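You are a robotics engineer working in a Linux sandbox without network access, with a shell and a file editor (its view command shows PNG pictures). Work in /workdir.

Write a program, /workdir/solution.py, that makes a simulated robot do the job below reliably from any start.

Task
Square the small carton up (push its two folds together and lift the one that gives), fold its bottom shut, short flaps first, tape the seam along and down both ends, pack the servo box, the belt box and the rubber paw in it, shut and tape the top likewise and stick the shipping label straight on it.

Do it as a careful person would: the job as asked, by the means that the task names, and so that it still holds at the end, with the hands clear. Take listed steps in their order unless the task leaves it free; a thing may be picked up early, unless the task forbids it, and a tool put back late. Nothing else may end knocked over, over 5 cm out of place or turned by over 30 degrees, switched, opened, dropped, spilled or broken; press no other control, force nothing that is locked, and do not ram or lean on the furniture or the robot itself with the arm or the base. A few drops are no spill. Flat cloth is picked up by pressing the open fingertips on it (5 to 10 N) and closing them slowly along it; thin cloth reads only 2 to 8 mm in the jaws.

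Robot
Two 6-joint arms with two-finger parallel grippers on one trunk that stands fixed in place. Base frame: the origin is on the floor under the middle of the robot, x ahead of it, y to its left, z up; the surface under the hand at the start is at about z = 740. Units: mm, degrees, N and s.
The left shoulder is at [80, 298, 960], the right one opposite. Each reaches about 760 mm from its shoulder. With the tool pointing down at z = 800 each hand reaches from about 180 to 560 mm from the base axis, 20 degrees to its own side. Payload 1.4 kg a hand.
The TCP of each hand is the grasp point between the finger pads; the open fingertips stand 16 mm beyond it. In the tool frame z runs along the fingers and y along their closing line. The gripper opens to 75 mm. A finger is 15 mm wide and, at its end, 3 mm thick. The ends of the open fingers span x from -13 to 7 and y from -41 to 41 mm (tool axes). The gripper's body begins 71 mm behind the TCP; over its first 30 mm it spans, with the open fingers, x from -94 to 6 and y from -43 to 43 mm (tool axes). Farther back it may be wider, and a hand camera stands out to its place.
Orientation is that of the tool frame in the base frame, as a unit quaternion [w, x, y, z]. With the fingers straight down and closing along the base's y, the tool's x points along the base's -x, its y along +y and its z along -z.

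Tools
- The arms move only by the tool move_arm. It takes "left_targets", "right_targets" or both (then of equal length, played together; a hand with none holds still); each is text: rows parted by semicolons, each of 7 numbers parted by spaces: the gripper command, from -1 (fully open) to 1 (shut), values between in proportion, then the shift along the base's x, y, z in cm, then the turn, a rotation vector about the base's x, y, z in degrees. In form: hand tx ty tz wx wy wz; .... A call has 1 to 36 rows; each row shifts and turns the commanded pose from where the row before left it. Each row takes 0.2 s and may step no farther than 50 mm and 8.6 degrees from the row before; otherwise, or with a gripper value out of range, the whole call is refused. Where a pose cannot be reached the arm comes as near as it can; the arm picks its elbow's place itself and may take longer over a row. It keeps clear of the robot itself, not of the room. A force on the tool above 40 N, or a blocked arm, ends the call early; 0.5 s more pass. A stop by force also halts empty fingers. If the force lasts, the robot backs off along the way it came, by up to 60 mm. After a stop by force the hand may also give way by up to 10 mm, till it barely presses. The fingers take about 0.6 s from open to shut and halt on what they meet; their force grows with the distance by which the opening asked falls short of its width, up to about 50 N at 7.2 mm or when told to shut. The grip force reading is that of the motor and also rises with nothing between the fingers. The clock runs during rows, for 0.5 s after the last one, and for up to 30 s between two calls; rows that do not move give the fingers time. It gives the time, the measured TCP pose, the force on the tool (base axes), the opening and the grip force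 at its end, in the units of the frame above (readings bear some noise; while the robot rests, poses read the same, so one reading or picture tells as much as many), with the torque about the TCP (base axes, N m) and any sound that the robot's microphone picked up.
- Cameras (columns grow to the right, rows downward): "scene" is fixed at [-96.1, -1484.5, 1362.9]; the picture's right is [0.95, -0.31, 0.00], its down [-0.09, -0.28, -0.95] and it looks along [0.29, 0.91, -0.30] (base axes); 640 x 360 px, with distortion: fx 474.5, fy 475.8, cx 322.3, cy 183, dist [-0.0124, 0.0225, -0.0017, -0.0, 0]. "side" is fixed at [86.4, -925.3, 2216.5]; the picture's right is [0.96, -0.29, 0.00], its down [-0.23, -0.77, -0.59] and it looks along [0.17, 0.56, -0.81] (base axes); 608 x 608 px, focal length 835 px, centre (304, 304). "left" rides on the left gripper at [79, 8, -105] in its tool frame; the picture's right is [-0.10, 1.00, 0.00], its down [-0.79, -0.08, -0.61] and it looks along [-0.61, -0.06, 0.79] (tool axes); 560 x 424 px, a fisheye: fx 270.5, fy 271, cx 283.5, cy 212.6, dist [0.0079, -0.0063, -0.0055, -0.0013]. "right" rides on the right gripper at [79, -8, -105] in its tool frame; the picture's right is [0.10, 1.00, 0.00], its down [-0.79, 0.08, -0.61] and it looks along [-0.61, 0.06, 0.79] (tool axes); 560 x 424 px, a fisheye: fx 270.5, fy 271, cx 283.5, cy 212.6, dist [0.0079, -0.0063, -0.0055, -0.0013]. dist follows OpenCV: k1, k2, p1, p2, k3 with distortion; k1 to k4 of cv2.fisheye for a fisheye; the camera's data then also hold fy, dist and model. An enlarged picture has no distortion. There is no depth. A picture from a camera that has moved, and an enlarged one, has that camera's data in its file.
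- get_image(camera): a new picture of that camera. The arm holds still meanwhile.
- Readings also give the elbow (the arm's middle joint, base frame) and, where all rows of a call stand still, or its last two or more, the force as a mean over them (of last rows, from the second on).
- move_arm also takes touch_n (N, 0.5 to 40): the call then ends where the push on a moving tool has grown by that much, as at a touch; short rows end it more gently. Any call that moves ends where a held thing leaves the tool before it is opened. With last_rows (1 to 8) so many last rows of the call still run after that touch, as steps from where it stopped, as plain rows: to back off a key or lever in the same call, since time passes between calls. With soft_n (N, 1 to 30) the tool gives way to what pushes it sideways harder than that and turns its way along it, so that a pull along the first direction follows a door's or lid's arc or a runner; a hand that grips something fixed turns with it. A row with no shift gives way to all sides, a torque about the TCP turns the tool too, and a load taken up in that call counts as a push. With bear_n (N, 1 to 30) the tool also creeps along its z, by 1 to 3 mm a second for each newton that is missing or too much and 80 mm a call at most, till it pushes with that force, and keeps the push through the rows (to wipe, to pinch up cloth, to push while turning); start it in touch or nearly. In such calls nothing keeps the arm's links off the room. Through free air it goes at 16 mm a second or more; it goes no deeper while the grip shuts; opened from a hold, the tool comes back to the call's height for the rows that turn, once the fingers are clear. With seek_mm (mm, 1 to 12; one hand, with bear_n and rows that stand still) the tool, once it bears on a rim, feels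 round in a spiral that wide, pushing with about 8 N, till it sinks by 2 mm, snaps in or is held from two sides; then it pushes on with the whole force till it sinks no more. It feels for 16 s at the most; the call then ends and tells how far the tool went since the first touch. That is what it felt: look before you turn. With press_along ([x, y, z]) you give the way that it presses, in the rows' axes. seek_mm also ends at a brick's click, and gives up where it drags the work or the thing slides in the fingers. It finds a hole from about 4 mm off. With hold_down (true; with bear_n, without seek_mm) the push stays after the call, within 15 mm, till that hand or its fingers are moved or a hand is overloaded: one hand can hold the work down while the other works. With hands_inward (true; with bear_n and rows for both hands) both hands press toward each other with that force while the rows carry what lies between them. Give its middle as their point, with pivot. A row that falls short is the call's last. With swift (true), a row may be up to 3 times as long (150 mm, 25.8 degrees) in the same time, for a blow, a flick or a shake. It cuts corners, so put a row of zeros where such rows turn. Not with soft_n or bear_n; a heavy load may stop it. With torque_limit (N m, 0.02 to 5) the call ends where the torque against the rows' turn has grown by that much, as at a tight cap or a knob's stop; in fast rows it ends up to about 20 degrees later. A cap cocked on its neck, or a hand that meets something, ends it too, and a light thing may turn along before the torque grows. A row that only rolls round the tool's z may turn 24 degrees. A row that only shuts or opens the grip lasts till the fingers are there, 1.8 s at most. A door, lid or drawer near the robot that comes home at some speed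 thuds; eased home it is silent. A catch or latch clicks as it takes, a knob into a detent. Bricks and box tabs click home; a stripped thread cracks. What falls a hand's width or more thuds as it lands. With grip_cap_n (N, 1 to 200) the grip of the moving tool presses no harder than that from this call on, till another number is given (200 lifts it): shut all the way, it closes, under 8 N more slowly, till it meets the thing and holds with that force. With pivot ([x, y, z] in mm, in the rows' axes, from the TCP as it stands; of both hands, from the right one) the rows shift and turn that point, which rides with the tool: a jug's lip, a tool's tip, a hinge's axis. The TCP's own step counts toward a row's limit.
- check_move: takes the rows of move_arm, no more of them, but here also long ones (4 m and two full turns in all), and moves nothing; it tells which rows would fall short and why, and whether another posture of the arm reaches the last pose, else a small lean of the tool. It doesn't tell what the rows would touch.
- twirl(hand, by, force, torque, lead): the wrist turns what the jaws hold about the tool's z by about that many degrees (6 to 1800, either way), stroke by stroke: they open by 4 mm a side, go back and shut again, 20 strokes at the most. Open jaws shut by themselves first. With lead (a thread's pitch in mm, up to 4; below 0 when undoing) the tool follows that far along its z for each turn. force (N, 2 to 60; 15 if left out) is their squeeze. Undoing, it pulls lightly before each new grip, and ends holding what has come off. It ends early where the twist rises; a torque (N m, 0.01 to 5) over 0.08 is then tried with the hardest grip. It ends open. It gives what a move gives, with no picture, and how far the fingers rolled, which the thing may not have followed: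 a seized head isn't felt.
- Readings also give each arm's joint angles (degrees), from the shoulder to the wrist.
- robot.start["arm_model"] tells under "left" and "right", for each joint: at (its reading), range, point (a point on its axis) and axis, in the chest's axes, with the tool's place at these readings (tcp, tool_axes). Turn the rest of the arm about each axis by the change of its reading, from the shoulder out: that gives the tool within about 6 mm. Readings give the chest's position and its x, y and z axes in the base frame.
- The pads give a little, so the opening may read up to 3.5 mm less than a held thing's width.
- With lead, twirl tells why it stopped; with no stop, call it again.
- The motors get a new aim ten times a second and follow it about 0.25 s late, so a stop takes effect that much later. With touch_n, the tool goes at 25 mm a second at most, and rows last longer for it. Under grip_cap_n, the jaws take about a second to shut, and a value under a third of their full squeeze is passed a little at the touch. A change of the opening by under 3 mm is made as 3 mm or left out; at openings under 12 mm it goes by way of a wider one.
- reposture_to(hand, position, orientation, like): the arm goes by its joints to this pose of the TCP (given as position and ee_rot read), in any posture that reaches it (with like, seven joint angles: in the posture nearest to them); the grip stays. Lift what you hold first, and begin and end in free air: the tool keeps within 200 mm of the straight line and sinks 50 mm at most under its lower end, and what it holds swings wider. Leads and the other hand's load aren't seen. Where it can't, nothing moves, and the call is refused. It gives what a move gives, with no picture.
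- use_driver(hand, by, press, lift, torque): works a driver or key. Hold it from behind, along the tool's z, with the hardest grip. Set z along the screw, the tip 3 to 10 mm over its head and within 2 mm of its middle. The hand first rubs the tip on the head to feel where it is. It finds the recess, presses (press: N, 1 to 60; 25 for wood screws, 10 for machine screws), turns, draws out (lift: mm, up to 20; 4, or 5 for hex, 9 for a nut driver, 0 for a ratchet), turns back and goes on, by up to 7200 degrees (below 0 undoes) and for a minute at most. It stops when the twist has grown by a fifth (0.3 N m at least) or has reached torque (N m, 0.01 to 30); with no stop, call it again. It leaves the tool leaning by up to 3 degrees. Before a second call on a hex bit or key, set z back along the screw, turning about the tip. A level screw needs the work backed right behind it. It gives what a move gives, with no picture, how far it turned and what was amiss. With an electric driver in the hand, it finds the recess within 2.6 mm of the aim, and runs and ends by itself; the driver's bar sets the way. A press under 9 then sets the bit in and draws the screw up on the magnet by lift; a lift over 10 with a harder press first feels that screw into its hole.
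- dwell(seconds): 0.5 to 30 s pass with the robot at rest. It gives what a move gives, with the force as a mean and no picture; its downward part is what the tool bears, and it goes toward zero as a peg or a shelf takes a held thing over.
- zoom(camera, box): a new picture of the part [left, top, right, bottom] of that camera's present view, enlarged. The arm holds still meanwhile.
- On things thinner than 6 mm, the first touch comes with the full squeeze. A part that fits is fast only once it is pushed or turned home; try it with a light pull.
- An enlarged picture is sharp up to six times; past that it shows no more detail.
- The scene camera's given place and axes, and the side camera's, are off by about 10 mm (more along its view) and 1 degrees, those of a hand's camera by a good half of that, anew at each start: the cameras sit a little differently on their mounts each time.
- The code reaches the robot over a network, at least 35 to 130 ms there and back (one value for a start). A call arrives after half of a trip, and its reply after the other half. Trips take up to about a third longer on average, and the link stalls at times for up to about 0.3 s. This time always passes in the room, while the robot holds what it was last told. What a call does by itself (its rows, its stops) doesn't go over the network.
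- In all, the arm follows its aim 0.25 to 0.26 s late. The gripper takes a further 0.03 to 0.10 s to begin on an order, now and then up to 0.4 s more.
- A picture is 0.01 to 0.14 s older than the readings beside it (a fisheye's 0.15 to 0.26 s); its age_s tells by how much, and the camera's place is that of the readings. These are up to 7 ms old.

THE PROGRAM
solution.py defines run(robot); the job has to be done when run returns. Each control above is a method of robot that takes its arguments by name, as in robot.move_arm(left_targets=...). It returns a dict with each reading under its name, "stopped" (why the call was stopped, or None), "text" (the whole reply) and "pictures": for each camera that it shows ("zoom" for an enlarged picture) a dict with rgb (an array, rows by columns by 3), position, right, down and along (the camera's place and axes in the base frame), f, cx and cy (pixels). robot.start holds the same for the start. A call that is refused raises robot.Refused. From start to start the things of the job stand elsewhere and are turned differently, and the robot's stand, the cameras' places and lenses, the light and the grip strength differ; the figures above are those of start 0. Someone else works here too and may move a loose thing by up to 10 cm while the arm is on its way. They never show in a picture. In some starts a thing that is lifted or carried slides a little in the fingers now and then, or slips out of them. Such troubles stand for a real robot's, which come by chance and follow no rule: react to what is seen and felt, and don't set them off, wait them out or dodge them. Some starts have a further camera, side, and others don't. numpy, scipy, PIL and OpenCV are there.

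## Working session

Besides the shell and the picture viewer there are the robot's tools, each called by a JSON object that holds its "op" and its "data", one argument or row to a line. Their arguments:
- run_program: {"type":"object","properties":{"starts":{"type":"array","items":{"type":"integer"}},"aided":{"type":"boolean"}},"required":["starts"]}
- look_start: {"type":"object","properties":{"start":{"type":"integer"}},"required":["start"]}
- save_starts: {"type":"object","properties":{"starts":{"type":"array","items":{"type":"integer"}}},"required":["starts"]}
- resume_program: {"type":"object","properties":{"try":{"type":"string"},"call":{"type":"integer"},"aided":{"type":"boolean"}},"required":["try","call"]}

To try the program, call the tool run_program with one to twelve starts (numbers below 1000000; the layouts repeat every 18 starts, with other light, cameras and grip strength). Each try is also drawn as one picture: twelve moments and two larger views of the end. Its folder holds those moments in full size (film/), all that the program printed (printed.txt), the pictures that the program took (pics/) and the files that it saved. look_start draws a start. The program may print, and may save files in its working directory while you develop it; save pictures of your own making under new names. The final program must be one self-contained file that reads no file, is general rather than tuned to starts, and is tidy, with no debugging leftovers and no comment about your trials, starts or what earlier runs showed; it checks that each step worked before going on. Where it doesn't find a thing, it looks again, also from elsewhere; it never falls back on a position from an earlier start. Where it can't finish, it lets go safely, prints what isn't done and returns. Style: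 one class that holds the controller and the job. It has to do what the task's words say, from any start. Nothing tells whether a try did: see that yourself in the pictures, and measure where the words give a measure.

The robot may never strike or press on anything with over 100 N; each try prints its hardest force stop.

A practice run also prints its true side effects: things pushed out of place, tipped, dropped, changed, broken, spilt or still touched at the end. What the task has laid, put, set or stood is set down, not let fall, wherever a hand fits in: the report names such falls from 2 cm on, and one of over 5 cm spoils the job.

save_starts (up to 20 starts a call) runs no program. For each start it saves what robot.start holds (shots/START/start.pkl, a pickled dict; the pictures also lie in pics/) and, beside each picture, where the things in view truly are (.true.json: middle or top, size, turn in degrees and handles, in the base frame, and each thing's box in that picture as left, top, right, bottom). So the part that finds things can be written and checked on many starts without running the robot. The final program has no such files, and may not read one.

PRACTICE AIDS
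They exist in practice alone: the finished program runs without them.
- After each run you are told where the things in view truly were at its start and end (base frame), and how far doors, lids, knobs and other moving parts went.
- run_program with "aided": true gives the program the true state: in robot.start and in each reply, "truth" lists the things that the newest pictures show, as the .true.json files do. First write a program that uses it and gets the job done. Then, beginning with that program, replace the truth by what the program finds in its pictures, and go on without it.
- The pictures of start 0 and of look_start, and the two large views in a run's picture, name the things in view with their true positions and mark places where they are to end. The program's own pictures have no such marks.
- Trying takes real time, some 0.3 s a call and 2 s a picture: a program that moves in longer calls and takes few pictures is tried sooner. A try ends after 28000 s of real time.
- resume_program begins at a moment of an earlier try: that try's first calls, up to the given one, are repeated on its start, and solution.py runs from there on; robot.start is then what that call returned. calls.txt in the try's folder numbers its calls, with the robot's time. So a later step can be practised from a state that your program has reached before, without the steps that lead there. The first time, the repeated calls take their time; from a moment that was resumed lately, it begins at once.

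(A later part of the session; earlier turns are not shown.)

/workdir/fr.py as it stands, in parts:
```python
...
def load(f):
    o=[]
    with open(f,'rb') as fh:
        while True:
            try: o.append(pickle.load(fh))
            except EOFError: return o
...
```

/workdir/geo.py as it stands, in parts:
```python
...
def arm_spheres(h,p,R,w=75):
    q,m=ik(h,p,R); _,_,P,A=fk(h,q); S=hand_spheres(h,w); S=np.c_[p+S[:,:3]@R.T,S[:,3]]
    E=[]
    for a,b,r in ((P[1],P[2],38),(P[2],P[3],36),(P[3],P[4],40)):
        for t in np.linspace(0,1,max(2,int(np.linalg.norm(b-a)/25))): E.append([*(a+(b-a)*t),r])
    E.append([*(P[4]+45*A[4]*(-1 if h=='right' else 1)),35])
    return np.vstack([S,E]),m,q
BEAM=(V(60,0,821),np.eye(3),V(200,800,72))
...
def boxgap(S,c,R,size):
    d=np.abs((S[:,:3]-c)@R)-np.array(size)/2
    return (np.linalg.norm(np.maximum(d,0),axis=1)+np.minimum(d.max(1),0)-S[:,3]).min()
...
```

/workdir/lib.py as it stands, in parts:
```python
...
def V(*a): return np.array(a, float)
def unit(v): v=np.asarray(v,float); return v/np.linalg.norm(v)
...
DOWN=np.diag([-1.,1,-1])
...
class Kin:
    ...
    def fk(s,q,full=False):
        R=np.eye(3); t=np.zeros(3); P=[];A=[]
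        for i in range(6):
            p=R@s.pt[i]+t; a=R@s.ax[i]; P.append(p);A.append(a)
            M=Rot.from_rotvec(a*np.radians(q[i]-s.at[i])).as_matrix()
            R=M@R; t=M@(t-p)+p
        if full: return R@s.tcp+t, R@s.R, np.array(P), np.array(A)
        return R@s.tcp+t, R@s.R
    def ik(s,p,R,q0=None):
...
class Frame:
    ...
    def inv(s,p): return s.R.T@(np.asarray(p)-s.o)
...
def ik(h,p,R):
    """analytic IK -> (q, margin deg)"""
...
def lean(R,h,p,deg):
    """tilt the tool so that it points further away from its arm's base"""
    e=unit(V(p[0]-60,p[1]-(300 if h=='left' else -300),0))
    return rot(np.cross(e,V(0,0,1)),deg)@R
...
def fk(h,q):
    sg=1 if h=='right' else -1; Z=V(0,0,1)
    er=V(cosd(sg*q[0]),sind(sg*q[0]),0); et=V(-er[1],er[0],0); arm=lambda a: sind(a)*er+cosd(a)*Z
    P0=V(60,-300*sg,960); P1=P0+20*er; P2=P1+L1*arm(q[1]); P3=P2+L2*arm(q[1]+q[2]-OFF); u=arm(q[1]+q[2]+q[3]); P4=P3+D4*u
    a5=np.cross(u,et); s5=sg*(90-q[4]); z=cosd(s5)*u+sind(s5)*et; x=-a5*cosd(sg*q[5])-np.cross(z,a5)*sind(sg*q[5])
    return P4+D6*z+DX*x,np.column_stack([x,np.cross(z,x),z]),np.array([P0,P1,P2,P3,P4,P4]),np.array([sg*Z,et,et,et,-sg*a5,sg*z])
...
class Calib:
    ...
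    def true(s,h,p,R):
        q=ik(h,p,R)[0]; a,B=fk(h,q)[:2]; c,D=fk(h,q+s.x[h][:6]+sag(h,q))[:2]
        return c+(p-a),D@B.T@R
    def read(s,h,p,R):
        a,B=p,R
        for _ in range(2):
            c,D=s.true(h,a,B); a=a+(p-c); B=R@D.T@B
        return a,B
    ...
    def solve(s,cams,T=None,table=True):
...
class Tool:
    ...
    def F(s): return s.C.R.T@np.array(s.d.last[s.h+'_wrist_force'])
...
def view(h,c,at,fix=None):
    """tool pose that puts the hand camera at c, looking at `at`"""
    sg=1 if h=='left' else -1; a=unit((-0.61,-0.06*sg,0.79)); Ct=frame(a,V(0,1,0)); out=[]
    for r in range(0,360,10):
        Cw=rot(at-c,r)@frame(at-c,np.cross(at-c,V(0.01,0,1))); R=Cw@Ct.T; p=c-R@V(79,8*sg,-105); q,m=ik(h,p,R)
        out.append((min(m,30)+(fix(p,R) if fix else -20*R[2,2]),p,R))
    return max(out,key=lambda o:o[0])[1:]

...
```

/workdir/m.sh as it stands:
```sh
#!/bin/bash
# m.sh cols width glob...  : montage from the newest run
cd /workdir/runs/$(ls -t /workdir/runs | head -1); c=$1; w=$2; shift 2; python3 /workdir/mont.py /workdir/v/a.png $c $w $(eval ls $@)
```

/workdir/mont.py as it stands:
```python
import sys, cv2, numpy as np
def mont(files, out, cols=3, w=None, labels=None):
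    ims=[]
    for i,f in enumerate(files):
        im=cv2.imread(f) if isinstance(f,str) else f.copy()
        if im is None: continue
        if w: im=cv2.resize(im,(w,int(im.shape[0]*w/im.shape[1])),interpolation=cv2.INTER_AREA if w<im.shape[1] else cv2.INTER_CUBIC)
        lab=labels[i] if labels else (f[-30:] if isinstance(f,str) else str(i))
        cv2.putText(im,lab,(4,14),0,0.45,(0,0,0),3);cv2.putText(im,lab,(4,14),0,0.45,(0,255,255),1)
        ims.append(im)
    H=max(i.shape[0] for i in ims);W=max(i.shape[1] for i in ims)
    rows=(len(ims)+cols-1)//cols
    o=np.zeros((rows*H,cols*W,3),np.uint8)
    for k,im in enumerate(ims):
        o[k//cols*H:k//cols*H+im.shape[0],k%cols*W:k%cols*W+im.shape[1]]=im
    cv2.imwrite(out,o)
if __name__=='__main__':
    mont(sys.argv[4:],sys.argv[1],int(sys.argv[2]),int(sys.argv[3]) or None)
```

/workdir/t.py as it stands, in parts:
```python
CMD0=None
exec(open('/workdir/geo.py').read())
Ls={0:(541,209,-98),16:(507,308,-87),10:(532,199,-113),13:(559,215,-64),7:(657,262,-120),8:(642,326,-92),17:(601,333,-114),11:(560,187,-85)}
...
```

{"op": "resume_program", "data": {
  "try": "055_start0",
  "call": 456,
  "aided": true
}}

```text
start 0: the program ran to its end; ended at 737 s after 40 calls; force stops 0; side effects: none; picture: runs/056_start0/film.png
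truly, at the start (base frame, mm): small carton middle [419.0, -71.0, 742.0], turned -84.0 degrees; servo box middle [389.0, 236.0, 764.0], turned 114.0 degrees; small carton inside top [377.0, -75.0, 818.0], turned -84.0 degrees; belt box middle [294.0, 255.0, 761.0], turned 109.0 degrees; rubber paw middle [350.0, 333.0, 764.0], turned -69.0 degrees; shipping label middle [541.0, 209.0, 815.0], turned -98.0 degrees; order board middle [335.0, 271.0, 744.0], turned 111.0 degrees; small carton left bottom flap middle [334.0, -45.0, 748.0], turned to 0.0 degrees (shut 90.0, open 0.0); small carton front bottom flap middle [333.0, -80.0, 742.0], turned to 0.0 degrees (shut 90.0, open 0.0); small carton left wall middle [416.0, -36.0, 748.0], turned to 2.0 degrees (shut 90.0, open 0.0); small carton back bottom flap middle [348.0, -229.0, 751.0], turned to 0.0 degrees (shut 90.0, open 0.0); label feeder middle [567.0, 205.0, 777.0], turned -98.0 degrees; small carton right bottom flap middle [356.0, -264.0, 744.0], turned to -0.0 degrees (shut 90.0, open 0.0); small carton back wall middle [434.0, -221.0, 751.0], turned to 178.0 degrees (shut 90.0, open 0.0); small carton left top flap middle [498.0, -28.0, 748.0], turned to 0.0 degrees (shut 90.0, open 0.0); small carton front top flap middle [505.0, -63.0, 742.0], turned to 0.0 degrees (shut 90.0, open 0.0)
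truly, at the end (base frame, mm): small carton middle [484.0, -14.0, 790.0], turned -56.0 degrees; shipping label middle [400.0, -83.0, 840.0], turned -146.0 degrees; small carton back top flap middle [393.0, -85.0, 838.0], turned to 90.3 degrees (shut 90.0, open 0.0); small carton front top flap middle [453.0, -35.0, 838.0], turned to 90.3 degrees (shut 90.0, open 0.0); small carton left top flap middle [383.0, 2.0, 832.0], turned to 93.8 degrees (shut 90.0, open 0.0); small carton right top flap middle [464.0, -122.0, 829.0], turned to 98.2 degrees (shut 90.0, open 0.0); small carton back wall middle [362.0, -106.0, 790.0], turned to 92.6 degrees (shut 90.0, open 0.0); small carton left wall middle [360.0, 32.0, 790.0], turned to 87.4 degrees (shut 90.0, open 0.0); small carton right wall middle [486.0, -152.0, 790.0], turned to 87.4 degrees (shut 90.0, open 0.0); order board middle [335.0, 271.0, 744.0], turned 111.0 degrees; label feeder middle [567.0, 205.0, 777.0], turned -98.0 degrees; carton leaflet middle [704.0, -104.0, 873.0], turned -78.0 degrees; teal t-shirt middle [589.0, 429.0, 772.0], its own corners (two of the hem, then the upper outer ends) [[504.0, 415.0, 742.0], [581.0, 433.0, 741.0], [637.0, 331.0, 741.0], [532.0, 503.0, 741.0]], the middle of its top edge [679.0, 402.0, 742.0], 20% lying open; red tape gun middle [394.0, -491.0, 769.0], turned 17.0 degrees
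truly, parts that move: small carton left bottom flap turns from 90 (shut) to 0 (open) degrees: 0 at the start, 0 to 0 on the way, 0 at the end; small carton front bottom flap turns from 90 (shut) to 0 (open) degrees: 0 at the start, 0 to 0 on the way, 0 at the end; small carton left wall turns from 90 (shut) to 0 (open) degrees: 2 at the start, 2 to 87.4 on the way, 87.4 at the end; small carton back bottom flap turns from 90 (shut) to 0 (open) degrees: 0 at the start, 0 to 90 on the way, 90 at the end; small carton right bottom flap turns from 90 (shut) to 0 (open) degrees: -0 at the start, -0 to -0 on the way, -0 at the end; small carton back wall turns from 90 (shut) to 0 (open) degrees: 178 at the start, 92.6 to 178 on the way, 92.6 at the end; small carton left top flap turns from 90 (shut) to 0 (open) degrees: 0 at the start, 0 to 93.9 on the way, 93.8 at the end; small carton front top flap turns from 90 (shut) to 0 (open) degrees: 0 at the start, 0 to 90.4 on the way, 90.3 at the end
[-0.9 -0.   0.4] [ 0.5 -0.8]
c0 [ 20.6 -32.8 147. ] -149.0 42 [851.0, 923.0] None [-0.2, 0.1, 0.6]
c4 [ 14.5 -31.3 134. ] -149.0 40 [839.0, 909.0] None [-0.5, -1.1, 1.3]
c12 [ 10.3 -32.2 128. ] -149.0 32 [839.0, 897.0] None [-0.7, 0.4, 1.2]
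c22 [  7.6 -32.8 119. ] -149.0 21 [839.0, 880.0] None [0.7, -0.8, 2.7]
   new {'name': 'servo box', 'centre': [433.0, -55.0, 762.0], 'size': [62.0, 44.0, 32.0], 'yaw': -60.0, 'tilt': 5, 'foot_top_z': [743.0, 780.0]}
c30 [  6.2 -33.1 113. ] -149.0 13 [839.0, 866.0] None [0.9, 0.4, 0.5]
c36 [  5.3 -32.6 108. ] -149.0 2 [839.0, 856.0] None [0.2, -1.1, 1.4]
d0 [  5.3 -32.6 108. ] -149.0 2 [839.0, 856.0] None [0.7, -0.7, 1.9]
d1 [  4.  -32.9 105. ] -149.0 2 [839.0, 851.0] None [-0.1, -0.7, 1.4]
d2 [  4.  -32.9 101. ] -149.0 2 [839.0, 843.0] None [-0.4, -1.9, -2.4]
d3 [  4.  -32.9 101. ] -149.0 2 [839.0, 843.0] None [-0.5, -1.3, -2.2]
[-41.6 -30.3 101.2] None
[ 39.9 -42.2 100. ] None
[ 42.2 -29.2  99.4] None
[-40.7  -4.9 100.1] None
[-45.2 -42.3 100.8] None
[ 41.9 -67.4 100.6] None
   new {'name': 'teal t-shirt', 'centre': [589.0, 429.0, 772.0], 'corners': [[485.0, 431.0, 751.0], [639.0, 315.0, 752.0], [699.0, 410.0, 746.0], [516.0, 526.0, 744.0]], 'top_z': 848.0, 'own_corners': [[504.0, 415.0, 742.0], [581.0, 433.0, 741.0], [637.0, 331.0, 741.0], [532.0, 503.0, 741.0]], 'lies_open': 0.2, 'neck': [679.0, 402.0, 742.0]}
e0 [ 28.2 -60.1 100. ] -146.0 0 [839.0, 841.0] None [-1.6, 0.6, -1.0]
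 walls L/R/B 87.4 87.4 92.6 | b LRFB ? ? ? ? | t LRFB 93.8 98.2 90.3 90.3 | [484.0, -14.0, 790.0] -56.0 90 call 40
```

```bash
cd /workdir; ./m.sh 4 400 '[cde]*.png'
```

```text
(no output)
```

View /workdir/v/a.png

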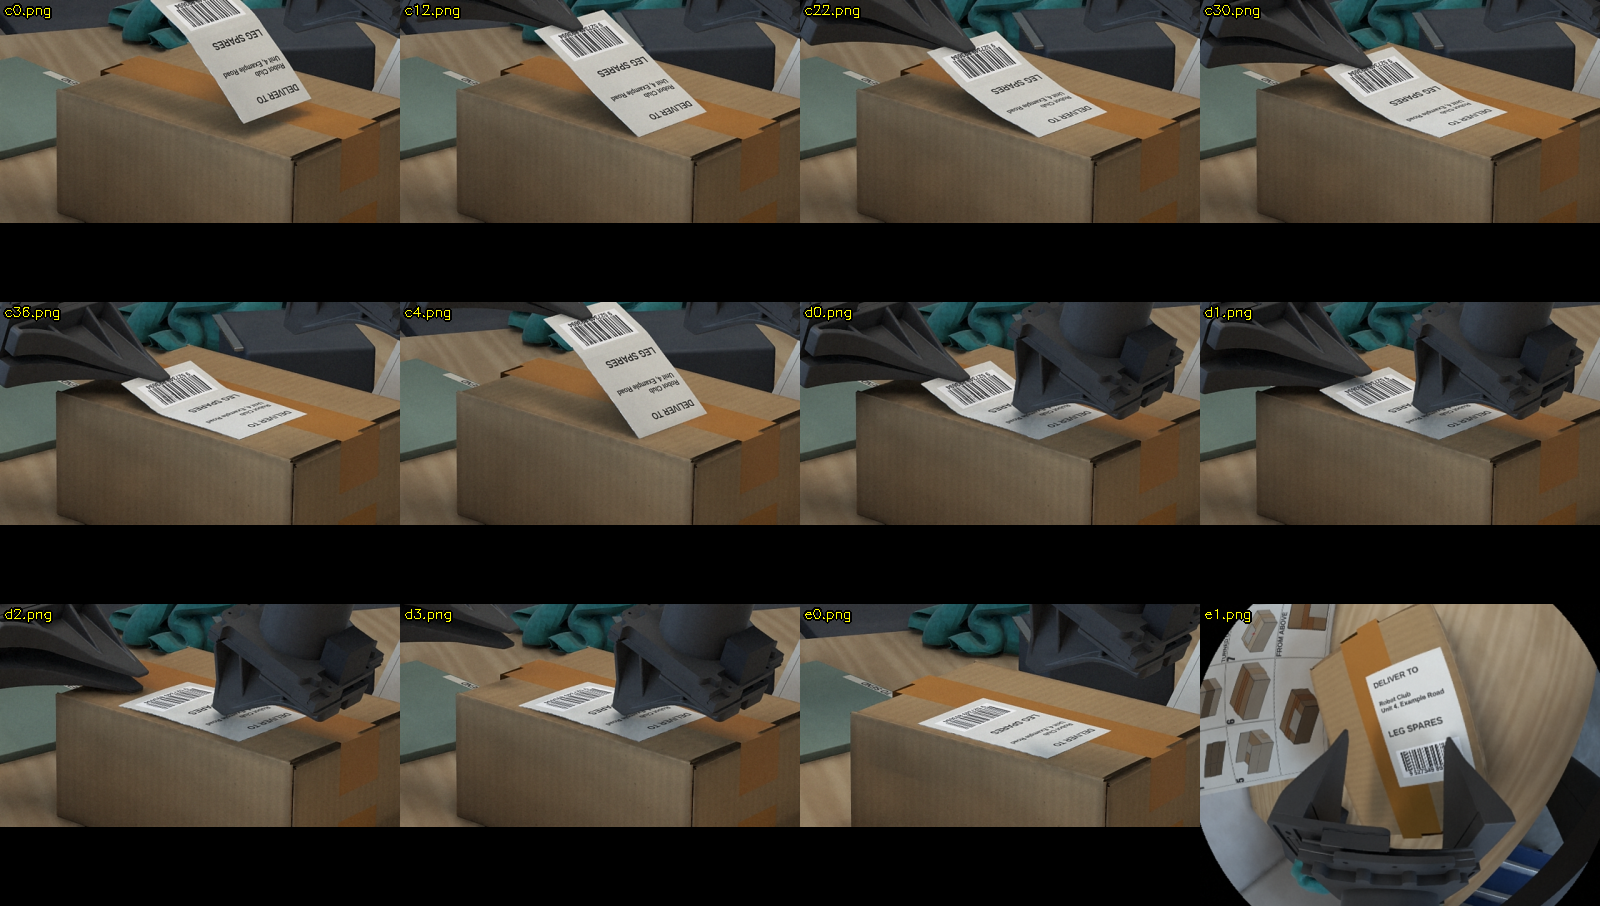

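```bash
cd /workdir; cp e.py e_label2.py; cat top.py; ls v
```

```text
exec(open('geo.py').read())
import glob
out=[];k=0.27
for S in range(18):
    st=pickle.load(open(f'shots/{S}/start.pkl','rb')); P=st['pictures']; c=Cam(P.get('side') or P['scene'])
    im=c.ortho((850,550,742),(0,-1/k,0),(-1/k,0,0),int(1300*k),int(750*k))[:,:,::-1].copy(); px=lambda p:(int((550-p[1])*k),int((850-p[0])*k))
    T={}
    for f in glob.glob(f'shots/{S}/pics/*.true.json'):
        for t in json.load(open(f))['things']: T[t['name']]=t
    for n,t in T.items():
        if 'size' in t and 'centre' in t:
            a,b=t['size'][0]/2,t['size'][1]/2; box=(-110,260,-121,121) if n=='small carton' else (-a,a,-b,b); F=Frame(t['centre'],t['yaw'])
            cv2.polylines(im,[np.array([px(F.p(box[i],box[j],0)) for i,j in((0,2),(1,2),(1,3),(0,3))])],True,(255,0,255),1)
    cv2.rectangle(im,px((600,0)),px((300,-300)),(0,255,0),1); cv2.putText(im,str(S),(3,16),0,0.6,(0,255,255),2); out.append(im)
    f=lambda n:('%d,%d/%d'%(*T[n]['centre'][:2],T[n]['yaw']) if n in T else '-')
    print(S,'side' in P,*[f(n) for n in('small carton','order board','label feeder','red tape gun','carton leaflet')],[n for n in T if 'carton' not in n and n not in('order board','label feeder','red tape gun','servo box','belt box','rubber paw','shipping label')])
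out+=[out[0]*0]*2
cv2.imwrite('v/a.png',np.vstack([np.hstack(out[i:i+4]) for i in range(0,20,4)]))
a.png
b.png
mask_left.png
mask_right.png
```

```bash
cd /workdir; CMD0=None python3 -c "CMD0=None
exec(open('top.py').read())"
```

```text
0 True 419,-71/-84 335,271/111 567,205/-98 - - []
1 True 496,-90/-97 373,183/77 582,227/-91 - - []
2 True 511,-93/-179 - - - - []
3 True 519,-22/-100 445,210/171 628,256/-90 - - []
4 True 509,44/-93 396,305/91 611,303/-91 - - []
5 True - 378,265/-90 - - - []
6 True 481,-59/-98 383,272/66 603,176/-95 - - []
7 True 489,-31/-83 431,261/-94 - - - []
8 True - 438,334/75 668,325/-92 - - []
9 True 492,29/-93 443,334/-9 660,328/-93 - - []
10 True 418,-88/-109 329,161/-176 - - - []
11 True - 372,187/95 - - - []
12 True - 459,270/-95 671,189/-92 - - []
13 True 450,-66/-80 381,245/75 582,226/-64 - - []
14 True 509,-70/-68 420,221/-86 593,205/-92 - - []
15 True 447,-85/-97 416,243/-89 - - - []
16 True 433,27/-89 343,358/4 533,310/-87 - - []
17 True 496,32/-106 413,367/84 - - - []
```

View /workdir/v/a.png

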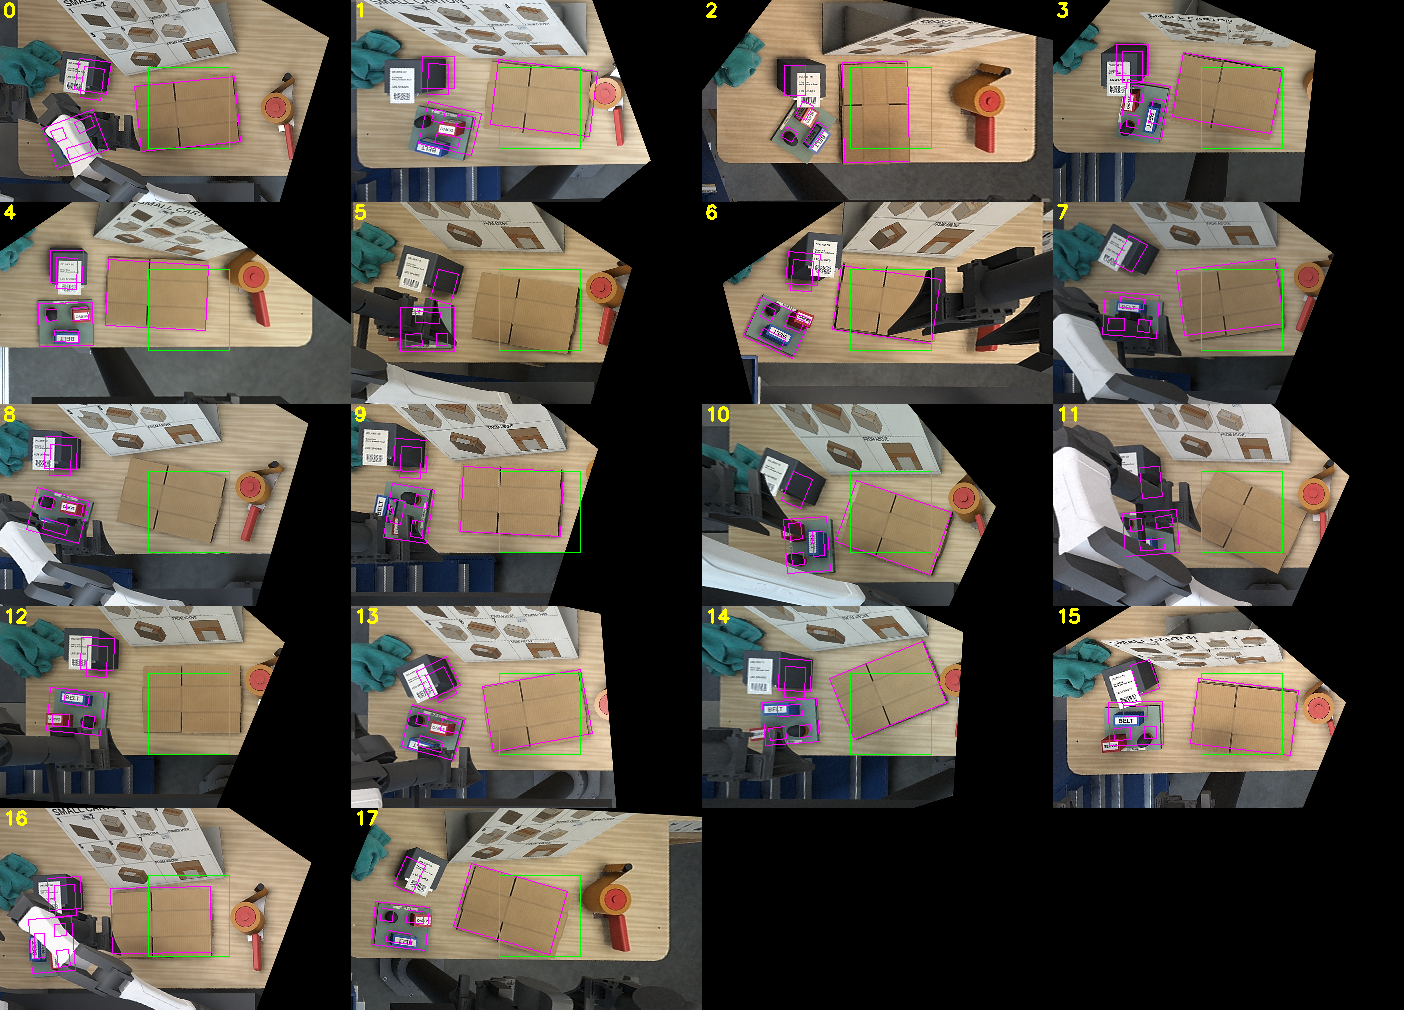

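```bash
cd /workdir
cat cal.py; for r in 008 009 010; do echo == $r; sed -n '/^def run/,$p' runs/${r}_start0/solution.py | head -30; done
```

```text
SAG=np.array([0,0.04,0.12,0.35,1.0,0])
def sag(h,q):
    p,R,P,A=fk(h,q)
    ms=[(1.0,(P[1]+P[2])/2,1),(1.0,(P[2]+P[3])/2,2),(0.4,P[3],3),(0.35,P[4],4),(0.8,p+R@V(-44,0,-100),5)]
    return SAG*np.array([sum(m*9.81e-3*np.cross(x-P[j],V(0,0,-1))@A[j] for m,x,k in ms if k>=j) for j in range(6)])
class Calib:
    def __init__(s): s.x={h:np.zeros(12) for h in ('left','right')}
    def true(s,h,p,R):
        q=ik(h,p,R)[0]; a,B=fk(h,q)[:2]; c,D=fk(h,q+s.x[h][:6]+sag(h,q))[:2]
        return c+(p-a),D@B.T@R
    def read(s,h,p,R):
        a,B=p,R
        for _ in range(2):
            c,D=s.true(h,a,B); a=a+(p-c); B=R@D.T@B
        return a,B
    def campose(s,h,p,R,cp,cR):
        P,Q=s.true(h,p,R); x=s.x[h]
        return P+Q@(R.T@(cp-p)+x[6:9]),Q@fromrv(x[9:])@R.T@cR
    def cam(s,h,pic,read):
        c=Cam(pic); c.h=h; c.raw=(np.array(read[h+'_position'],float),q2R(read[h+'_ee_rot']),c.p,c.R); c.p,c.R=s.campose(h,*c.raw); return c
    def tracks(s,cams):
        sift=cv2.SIFT_create(2000,contrastThreshold=0.012); F=[]
        for c in cams:
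            k,de=sift.detectAndCompute(cv2.cvtColor(c.rgb,cv2.COLOR_RGB2GRAY),None); uv=np.array([p.pt for p in k])-0.25
            b=c.bearing(uv); ok=b[:,2]>0.45
            F.append((uv[ok],np.sqrt(de/de.sum(1,keepdims=True))[ok],b[ok]))
        par={}
        def find(a):
            while par.setdefault(a,a)!=a: a=par[a]
            return a
        for i in range(len(cams)):
            for j in range(i):
                U,W=F[i][2]@cams[i].R.T,F[j][2]@cams[j].R.T; t=unit(cams[i].p-cams[j].p)
                S=F[i][1]@F[j][1].T; S[np.abs(np.cross(t,U)@W.T)>0.15]=0
                b=S.argmax(1); a=np.arange(len(b)); best=S[a,b]; mutual=S.argmax(0)[b]==a; S[a,b]=0
                ok=mutual&(1-best<0.6*(1-S.max(1)))&(np.linalg.norm(F[i][0]-F[j][0][b],axis=1)>3)
                a,b=a[ok],b[ok]
                if len(a)<12: continue
                u,v=F[i][2][a],F[j][2][b]
                E,inl=cv2.findEssentialMat(u[:,:2]/u[:,2:],v[:,:2]/v[:,2:],np.eye(3),cv2.RANSAC,0.999,1.0/270)
                if E is None or inl.sum()<12: continue
                for x,y in zip(a[inl.ravel()>0],b[inl.ravel()>0]): par[find((i,x))]=find((j,y))
        T={}
        for a in list(par): T.setdefault(find(a),[]).append(a)
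        return [[(i,F[i][0][k]) for i,k in t] for t in T.values() if len({i for i,k in t})==len(t)]
    def solve(s,cams,T=None,table=True):
        T=T or s.tracks(cams); n=len(cams); hs=('left','right')
        ci=np.array([i for t in T for i,_ in t]); pi=np.array([k for k,t in enumerate(T) for _ in t]); UV=np.array([uv for t in T for _,uv in t])
        B=np.zeros((len(UV),3))
        for i,c in enumerate(cams): B[ci==i]=c.bearing(UV[ci==i])
        prior=1/np.r_[[1.5]*6,[4,4,6],[0.35]*3]**2; slack=1/np.r_[[0.6]*3,[np.radians(0.09)]*3]**2; m=len(T); noise=0.4
        for it,scale in enumerate([15]*3+[6]*3+[2.5]*3+[1.0]*9):
            R=np.array([c.R for c in cams]); p=np.array([c.p for c in cams])
            if it%3==0 and it<12:
                d=np.einsum('nij,nj->ni',R[ci],B); Q=np.eye(3)-d[:,:,None]*d[:,None,:]
                A=np.zeros((m,3,3)); b=np.zeros((m,3)); np.add.at(A,pi,Q); np.add.at(b,pi,np.einsum('nij,nj->ni',Q,p[ci]))
                X=np.linalg.solve(A+1e-9*np.eye(3),b[...,None])[...,0]
                dist=np.linalg.norm(X[pi]-p[ci],axis=1); good=np.ones(m,bool)
                good[pi[(((X[pi]-p[ci])*d).sum(1)<0.95*dist)|(dist<120)|(dist>4000)]]=False
            dv=X[pi]-p[ci]; Y=np.einsum('ni,nij->nj',dv,R[ci]); r=cams[0].pix(Y)-cams[0].pix(B)
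            Jy=np.stack([(cams[0].pix(Y+e*1e-3)-cams[0].pix(Y))/1e-3 for e in np.eye(3)],2)
            JX=np.einsum('nak,njk->naj',Jy,R[ci]); Jc=np.concatenate([-JX,np.cross(JX,dv[:,None,:])],2)
            w=good[pi]/(1+(r**2).sum(1)/scale**2)/max(noise,scale/3)**2
            U=np.zeros((n,6,6)); gc=np.zeros((n,6)); H=np.zeros((m,3,3)); gx=np.zeros((m,3))
            np.add.at(U,ci,np.einsum('n,nai,naj->nij',w,Jc,Jc)); np.add.at(gc,ci,np.einsum('n,nai,na->ni',w,Jc,r))
            np.add.at(H,pi,np.einsum('n,nai,naj->nij',w,JX,JX)); np.add.at(gx,pi,np.einsum('n,nai,na->ni',w,JX,r))
            H=H*(1+1e-4*np.eye(3))+1e-7*np.eye(3)
            if table and it>=12:
                if it==12:
                    sure=good&(np.linalg.inv(H)[:,2,2]<1.5**2); lv=np.arange(728,752,0.25)
                    near=np.exp(-0.5*((X[sure,2][:,None]-lv)/1.5)**2).sum(0); level=lv[near.argmax()]; flat=sure&(np.abs(X[:,2]-level)<3); s.level=level,flat.sum()
                H[flat,2,2]+=0.25; gx[flat,2]+=0.25*(X[flat,2]-740)
            Hi=np.linalg.inv(H); W=np.zeros((n,6,m,3)); W[ci,:,pi,:]=np.einsum('n,nai,naj->nij',w,Jc,JX)
            WH=np.einsum('aikj,kjl->aikl',W,Hi).reshape(6*n,-1); W=W.reshape(6*n,-1)
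            S=np.zeros((6*n+24,6*n+24)); g=np.zeros(6*n+24); S[:6*n,:6*n]=-WH@W.T; g[:6*n]=gc.ravel()-WH@gx.ravel()
            for i,c in enumerate(cams):
                S[6*i:6*i+6,6*i:6*i+6]+=U[i]; mp,mR=s.campose(c.h,*c.raw); _,Rt,P,A=fk(c.h,ik(c.h,*c.raw[:2])[0]); k=6*n+12*hs.index(c.h)
                J=np.zeros((6,6*n+24)); J[:,6*i:6*i+6]=np.eye(6)
                J[:,k:k+6]=-np.radians(np.vstack([np.cross(A,mp-P).T,A.T])); J[:3,k+6:k+9]=-Rt; J[3:,k+9:k+12]=-np.radians(Rt)
                S+=J.T@(slack[:,None]*J); g+=J.T@(slack*np.r_[c.p-mp,np.radians(rv(c.R@mR.T))])
            S[6*n:,6*n:]+=np.diag(np.tile(prior,2)); g[6*n:]+=np.tile(prior,2)*np.r_[s.x['left'],s.x['right']]
            dc=-np.linalg.solve(S,g); X=X-np.einsum('kij,kj->ki',Hi,gx+(W.T@dc[:6*n]).reshape(-1,3))
            for i,c in enumerate(cams): c.p=c.p+dc[6*i:6*i+3]; c.R=Rot.from_rotvec(dc[6*i+3:6*i+6]).as_matrix()@c.R
            for k,h in enumerate(hs): s.x[h]=s.x[h]+dc[6*n+12*k:6*n+12*k+12]
        e=np.hypot(*r.T); s.X=X; s.sure=good&(Hi[:,2,2]<2); s.cov=np.linalg.inv(S)[6*n:,6*n:]
        s.count=np.bincount(ci[(e<1)&good[pi]],minlength=n)
        return T
== 008
def run(robot):
    d=Dev(robot); rng=np.random.default_rng(1)
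    pickle.dump(robot.start['truth'],open('truth.pkl','wb'))
    for h in ('right','left'):
        sg=1 if h=='left' else -1
        o='left' if h=='right' else 'right'
        d.go(o,(330,-sg*420,960),DOWN)
        n=0
        while n<22:
            p=V(rng.uniform(300,500),sg*rng.uniform(-120,330),rng.uniform(860,1030))
            tgt=V(rng.uniform(380,520),sg*rng.uniform(-150,200),740)
            R=lean(Rz(rng.uniform(-90,90)),h,p,rng.uniform(0,45))@Rx(rng.uniform(-20,20))@DOWN
            cam=p+R@V(79,0,-105); al=R@V(-.61,0,.79)
            if al@unit(tgt-cam)<0.85 or ik(h,p,R)[1]<3 or (p-R@V(50,0,130))[0]>520 or min(cam[2],(p+R@V(-94,0,-71))[2])<870 or cam[0]<190: continue
            try: d.go(h,p,R)
            except RuntimeError: continue
            if d.last['stopped']: continue
            d.wait(0.5); d.pic(h,f'{h}{n:02d}'); n+=1
        d.go(h,(330,sg*300,960),DOWN)

== 009
def run(robot):
    d=Dev(robot)
    t=d.truth['small carton']; C=Frame((t['centre'][0]-2,t['centre'][1],740),t['yaw'])
    def RL(a): return frame(C.d(sind(a),0.1,-cosd(a)),C.d(0,-1,0))
    def RR(a): return frame(C.d(-sind(a),0.15,-cosd(a)),C.d(0,-1,0))
    l,r=RL(5),RR(25)
    def T(x,z,R,y=0): return (tipto(C.p(x,y,z),R),R,1)
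    def tips(): print('   tips',C.inv(d.tip('left')),C.inv(d.tip('right')))
    d.path(L=[T(-125,130,l),T(-125,25,l)],R=[T(275,130,r),T(275,25,r)])
    d.path(L=[T(-125,-3,l)],R=[T(275,-3,r)],v=10,tag='down'); tips()
    d.path(L=[T(-100,-3,l)],R=[T(250,-3,r)],v=5,tag='in'); tips()
    Z=[270,160,430,270]
    d.path(L=[T(-92,-3,l)],R=[T(238,-1,r)],v=5,tag='in'); tips()
    d.zoom('scene',Z,'a0'); d.angles()
    d.path(R=[T(234,20,r)],v=5,tag='up'); tips()
    d.zoom('scene',Z,'a1'); d.angles()
    def arc(a,rad=125): return T(110+rad*cosd(a)+4*sind(a),2+rad*sind(a),r)
    d.path(R=[arc(a) for a in range(10,35,5)],tag='arc30'); tips()
    d.zoom('scene',Z,'a2'); d.angles()
    l=RL(40); r=RR(50)
    d.path(L=[T(-112,-3,l)],R=[arc(35)],tag='tilt'); tips()
    d.path(R=[arc(a) for a in range(40,95,5)],tag='arc90'); tips()
    d.zoom('scene',Z,'a3'); d.angles()
    d.path(R=[arc(a) for a in range(85,25,-5)],tag='back')
    d.zoom('scene',Z,'a4'); d.angles()

== 010
def run(robot):
    d=Dev(robot)
    t=d.truth['small carton']; C=Frame((t['centre'][0]-2,t['centre'][1],740),t['yaw'])
    def RL(a): return frame(C.d(sind(a),0.2,-cosd(a)),C.d(0,-1,0))
    def RR(a): return frame(C.d(-sind(a),0.25,-cosd(a)),C.d(0,-1,0))
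    l,r=RL(15),RR(25)
    def T(h,x,z,R,F=(0,0,0),y=0): return (*loaded(h,tipto(C.p(x,y,z),R),R,C.d(*F),C.p(x,y,z)),1)
    def tips(): print('   tips',C.inv(d.tip('left')),C.inv(d.tip('right')),'F',np.array(d.last['left_wrist_force']),np.array(d.last['right_wrist_force']),'er',rv(d.pose('left')[1]@l.T),rv(d.pose('right')[1]@r.T))
    d.path(L=[T('left',-125,130,l),T('left',-125,25,l)],R=[T('right',275,130,r),T('right',275,25,r)])
    d.path(L=[T('left',-125,-3,l)],R=[T('right',275,-3,r)],v=10)
    Z=[270,160,430,270]
    for i,(F,z) in enumerate(((6,0),(10,5),(13,12),(16,12),(19,12),(22,12),(25,12))):
        d.path(L=[T('left',-113,0,l,(F,0,-3))],R=[T('right',260,z,r,(-F,0,-2 if z==0 else 2))],v=5); tips()
        if i>1:
            d.zoom('scene',Z,'a%d'%i); d.angles()
            if d.truth['left wall']['now']>10: break
```

```bash
cd /workdir; cat > st4.py <<'E'
CMD0=None
exec(open('/workdir/geo.py').read())
import glob
zs=set()
for f in glob.glob('shots/*/pics/*.true.json'):
    for t in json.load(open(f))['things']:
        if t['name'] in('order board','small carton'): zs.add(t['foot_top_z'][0])
print(zs)
print([ [pickle.load(open(f'shots/{s}/start.pkl','rb'))[h+'_position'] for h in ('left','right')] for s in range(0,18,2)])
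rng=np.random.default_rng(0); H=('left','right')
def camof(h,p,R): sg=1 if h=='left' else -1; return p+R@V(79,8*sg,-105),R@unit((-0.61,-0.06*sg,0.79))
def J(h,q,tcp=False):
    p,R,P,A=fk(h,q); c=p if tcp else camof(h,p,R)[0]; k=12*H.index(h); M=np.zeros((6,31))
    M[:,k:k+6]=np.radians(np.vstack([np.cross(A,c-P).T,A.T]))
    if not tcp:
        M[:3,k+6:k+9]=R; M[3:,k+9:k+12]=np.radians(R)
    d=c-V(420,0,740); M[:3,24:27]=np.eye(3); M[:3,27:30]=np.cross(np.eye(3),d).T; M[3:,27:30]=np.eye(3); M[:3,30]=d
    return M
w=1/np.r_[[0.8]*3,[np.radians(0.13)]*3]**2
info=lambda q: sum(J(h,q).T@(w[:,None]*J(h,q)) for h in H)
P0=np.diag(np.r_[np.tile(1/np.r_[[1.5]*6,[4,4,6],[0.35]*3]**2,2),1e-6,1e-6,1/0.7**2,1/0.002**2,1/0.002**2,1e-2,1e-2])
T=[]
for h,sg in zip(H,(1,-1)):
    for p,a in (((420,-60,760),20),((350,20*sg,850),0),((480,-130,900),25),((400,250*sg,770),0),((520,220*sg,815),55),((400,-60,900),35)):
        R=lean(DOWN,h,p,a); q,m=ik(h,V(*p),R)
        if m>0: T.append(J(h,q,True)[:3])
T=np.vstack(T)
score=lambda I: np.sqrt(np.trace(T@np.linalg.solve(I,T.T))/len(T)*3)
def ok(q):
    p,R=fk('right',q)[:2]; S,m,_=arm_spheres('right',p,R); c,a=camof('right',p,R)
    if m<10 or (S[:,2]-S[:,3]).min()<870 or boxgap(S,*BEAM)<35 or a[2]>-0.6: return False
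    if (S[:,0]+S[:,3]-0.6*(S[:,2]-870)).max()>570 or (S[:,1]+S[:,3]).max()>130: return False
    g=c+a*(740-c[2])/a[2]
    return 350<g[0]<620 and -420<g[1]<120 and 220<np.linalg.norm(g-c)<520
C=[]
while len(C)<2500:
    q=rng.uniform((-35,-30,30,-60,35,-105),(65,50,140,80,145,105))
    if ok(q): C.append(q)
I=[info(q) for q in C]
fixed=[]
for c,at in (((400,-430,1080),(440,-450,740)),((370,-200,1090),(450,-180,740)),((350,-60,1070),(460,-20,740))):
    p,R=view('right',V(*c),V(*at)); q,m=ik('right',p,R); print('fixed',q,m,ok(q),p); fixed.append(q)
for n in (5,6,8):
    sel=list(rng.choice(len(C),n)); base=P0+sum(info(q) for q in fixed)
    for it in range(3):
        for k in range(n):
            rest=base+sum(I[j] for i,j in enumerate(sel) if i!=k); sel[k]=int(np.argmin([score(rest+x) for x in I]))
    print(n,score(base+sum(I[j] for j in sel)))
    for j in sel: p,R=fk('right',C[j])[:2]; c,a=camof('right',p,R); print('   ',np.round(C[j]).astype(int).tolist(),c.round(),(c+a*(740-c[2])/a[2]).round()[:2])
E
time python3 st4.py
```

```text
{740.0}
[[[357.9, 265.6, 956.6], [267.3, -56.8, 956.9]], [[242.3, 485.6, 1008.6], [310.9, -119.5, 956.9]], [[282.0, 272.7, 1004.1], [273.7, -5.4, 957.1]], [[288.7, 169.0, 1008.8], [268.3, -53.5, 1000.6]], [[338.2, 261.6, 957.3], [272.4, 2.0, 957.0]], [[295.4, 159.2, 984.3], [266.9, -54.2, 957.1]], [[326.3, 225.1, 956.3], [267.5, -54.9, 956.8]], [[330.0, 218.8, 956.3], [313.3, -112.4, 957.5]], [[326.6, 382.0, 957.5], [271.4, 15.0, 958.2]]]
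fixed [  0.5  18.8 106.   49.  131.2 -83.6] 34.403657299449534 False [ 415.1 -439.3  949.6]
fixed [ -5.6  15.6 106.8  55.6  49.   78.3] 32.41365241845968 True [ 399.3 -191.   962. ]
fixed [19.2 26.3 93.4 51.9 53.4 77.3] 36.13689091085902 True [390.6 -43.5 945.9]
5 0.8119056038189326
    [24, 42, 60, 77, 78, -93] [ 529. -206. 1003.] [374.  63.]
    [63, 6, 108, 77, 104, 94] [  88.  -15. 1020.] [ 384. -221.]
    [52, 7, 130, 15, 140, -53] [ 285. -196. 1022.] [565. -25.]
    [31, 40, 89, 76, 144, -101] [ 500. -176. 1029.] [ 379. -373.]
    [-31, 10, 140, -15, 43, 101] [ 359. -329. 1032.] [ 619. -411.]
6 0.7642166368797988
    [24, 42, 60, 77, 78, -93] [ 529. -206. 1003.] [374.  63.]
    [31, 40, 89, 76, 144, -101] [ 500. -176. 1029.] [ 379. -373.]
    [62, 14, 131, 62, 143, 3] [ 158. -222. 1008.] [ 420. -225.]
    [-31, 10, 140, -15, 43, 101] [ 359. -329. 1032.] [ 619. -411.]
    [51, 31, 78, 72, 93, 103] [ 237.  103. 1022.] [401. -75.]
    [27, 15, 119, 1, 99, -86] [ 464. -244. 1002.] [597.  43.]
8 0.6884460330446603
    [24, 42, 60, 77, 78, -93] [ 529. -206. 1003.] [374.  63.]
    [63, 6, 108, 77, 104, 94] [  88.  -15. 1020.] [ 384. -221.]
    [-31, 10, 140, -15, 43, 101] [ 359. -329. 1032.] [ 619. -411.]
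    [47, 17, 130, -13, 130, -104] [ 385. -142. 1036.] [538. -15.]
    [-28, 42, 68, 73, 85, -104] [ 429. -625.  984.] [ 461. -398.]
    [24, 42, 60, 77, 78, -93] [ 529. -206. 1003.] [374.  63.]
    [31, 40, 89, 76, 144, -101] [ 500. -176. 1029.] [ 379. -373.]
    [58, 36, 89, 70, 141, 1] [ 241. -103. 1011.] [533. -72.]
real	1m40.492s
user	1m40.531s
sys	0m0.036s
```

```bash
cd /workdir; cat > t.py <<'E'
CMD0=None
exec(open('/workdir/lib.py').read())
import glob
print({tuple(np.round(pickle.load(open(f'shots/{s}/start.pkl','rb'))['chest position'])) for s in range(18)})
st=pickle.load(open('shots/0/start.pkl','rb')); print([k for k in st]); print({k:(v if k!='rgb' else v.shape) for k,v in st['pictures']['left'].items()})
for files in (['runs/053_start0/y.pkl','runs/053_start0/rubb3.pkl'],glob.glob('runs/054_start0/t6.pkl')+glob.glob('runs/054_start0/t3.pkl')):
    o=pickle.load(open(files[0],'rb')); T={t['name']:t for t in o['truth']}; c=T['small carton']; F=Frame((*c['centre'][:2],740),c['yaw'])
    for k,t in T.items():
        if 'carton' in k and 'centre' in t: print(k[12:],F.inv(t['centre']),{a:b for a,b in t.items() if a in('size','foot_top_z','now','hinge','axis')} )
    print()
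print(T['small carton front top flap'])
E
python3 t.py
```

```text
{(np.float64(-0.0), np.float64(-0.0), np.float64(960.0))}
['stopped', 'text', 'time', 'left_position', 'left_ee_rot', 'left_wrist_force', 'left_moment', 'left_width', 'left_finger_force', 'left_joint angles', 'left_elbow', 'right_position', 'right_ee_rot', 'right_wrist_force', 'right_moment', 'right_width', 'right_finger_force', 'right_joint angles', 'right_elbow', 'chest position', 'chest axes', 'pictures', 'arm_model']
{'position': array([ 278.7,  272.5, 1062.2]), 'right': array([0.1, 1. , 0. ]), 'down': array([ 0.8, -0.1,  0.6]), 'along': array([ 0.6, -0.1, -0.8]), 'f': 270.5, 'cx': 283.5, 'cy': 212.6, 'fy': 271.0, 'dist': array([ 0., -0., -0., -0.]), 'model': 'fisheye', 'age_s': 0.226, 'rgb': (424, 560, 3)}
 [ 0.  0. 50.] {'size': [220.0, 96.0, 4.0], 'foot_top_z': [742.0, 838.0]}
 right top flap [113.7 -77.4 132. ] {'axis': [-0.63, -0.78, 0.0], 'now': 1.0}
 back top flap [   4.9 -153.4  136. ] {'axis': [-0.75, 0.66, 0.0], 'now': 0.5}
 right wall [113.7 -77.4  50. ] {'axis': [0.0, 0.0, -1.0], 'now': 87.4}
 front top flap [ -0.9  -2.1 136. ] {'axis': [0.75, -0.66, 0.0], 'now': 3.7}
 back wall [   4.9 -153.4   50. ] {'axis': [0.0, 0.0, -1.0], 'now': 92.6}
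 right bottom flap [ 76.  -78.3   6. ] {'axis': [0.63, 0.78, 0.0], 'now': 89.9}
 back bottom flap [   5.4 -115.9    2. ] {'axis': [0.75, -0.66, 0.0], 'now': 90.2}
 left top flap [-110.2  -75.9  132. ] {'axis': [0.63, 0.78, 0.0], 'now': -1.4}
 front bottom flap [ -1.3 -38.2   2. ] {'axis': [-0.75, 0.66, 0.0], 'now': 90.2}
et [246.   81.3 133. ] {'size': [420.0, 193.0, 265.0], 'foot_top_z': [740.0, 1005.0]}

 [ 0.  0. 50.] {'size': [220.0, 96.0, 4.0], 'foot_top_z': [742.0, 838.0]}
 front top flap [ -0.5 -37.5  98. ] {'axis': [0.75, -0.66, 0.0], 'now': 90.4}
 left top flap [-71.1 -73.7  92. ] {'axis': [0.63, 0.78, 0.0], 'now': 93.9}
 left wall [-109.5  -75.3   50. ] {'axis': [0.0, 0.0, -1.0], 'now': 87.4}
 back top flap [   5.5 -114.5   98. ] {'axis': [-0.75, 0.66, 0.0], 'now': 90.4}
 right top flap [ 76.8 -77.7  89. ] {'axis': [-0.63, -0.78, 0.0], 'now': 98.4}
 left bottom flap [-71.1 -73.7   5. ] {'axis': [-0.63, -0.78, 0.0], 'now': 89.7}
 back wall [   5.6 -152.8   50. ] {'axis': [0.0, 0.0, -1.0], 'now': 92.6}
 right wall [114.4 -76.8  50. ] {'axis': [0.0, 0.0, -1.0], 'now': 87.4}
 back bottom flap [   5.5 -114.5    2. ] {'axis': [0.75, -0.66, 0.0], 'now': 90.0}
 right bottom flap [ 76.  -78.3   5. ] {'axis': [0.63, 0.78, 0.0], 'now': 89.7}

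{'name': 'small carton front top flap', 'centre': [431.0, -39.0, 838.0], 'handles': [[411.0, -61.0, 838.0]], 'moves': 'turns', 'axis': [0.75, -0.66, 0.0], 'pivot': [456.0, -11.0, 838.0], 'now': 90.4, 'shut_open': [90.0, 0.0]}
```

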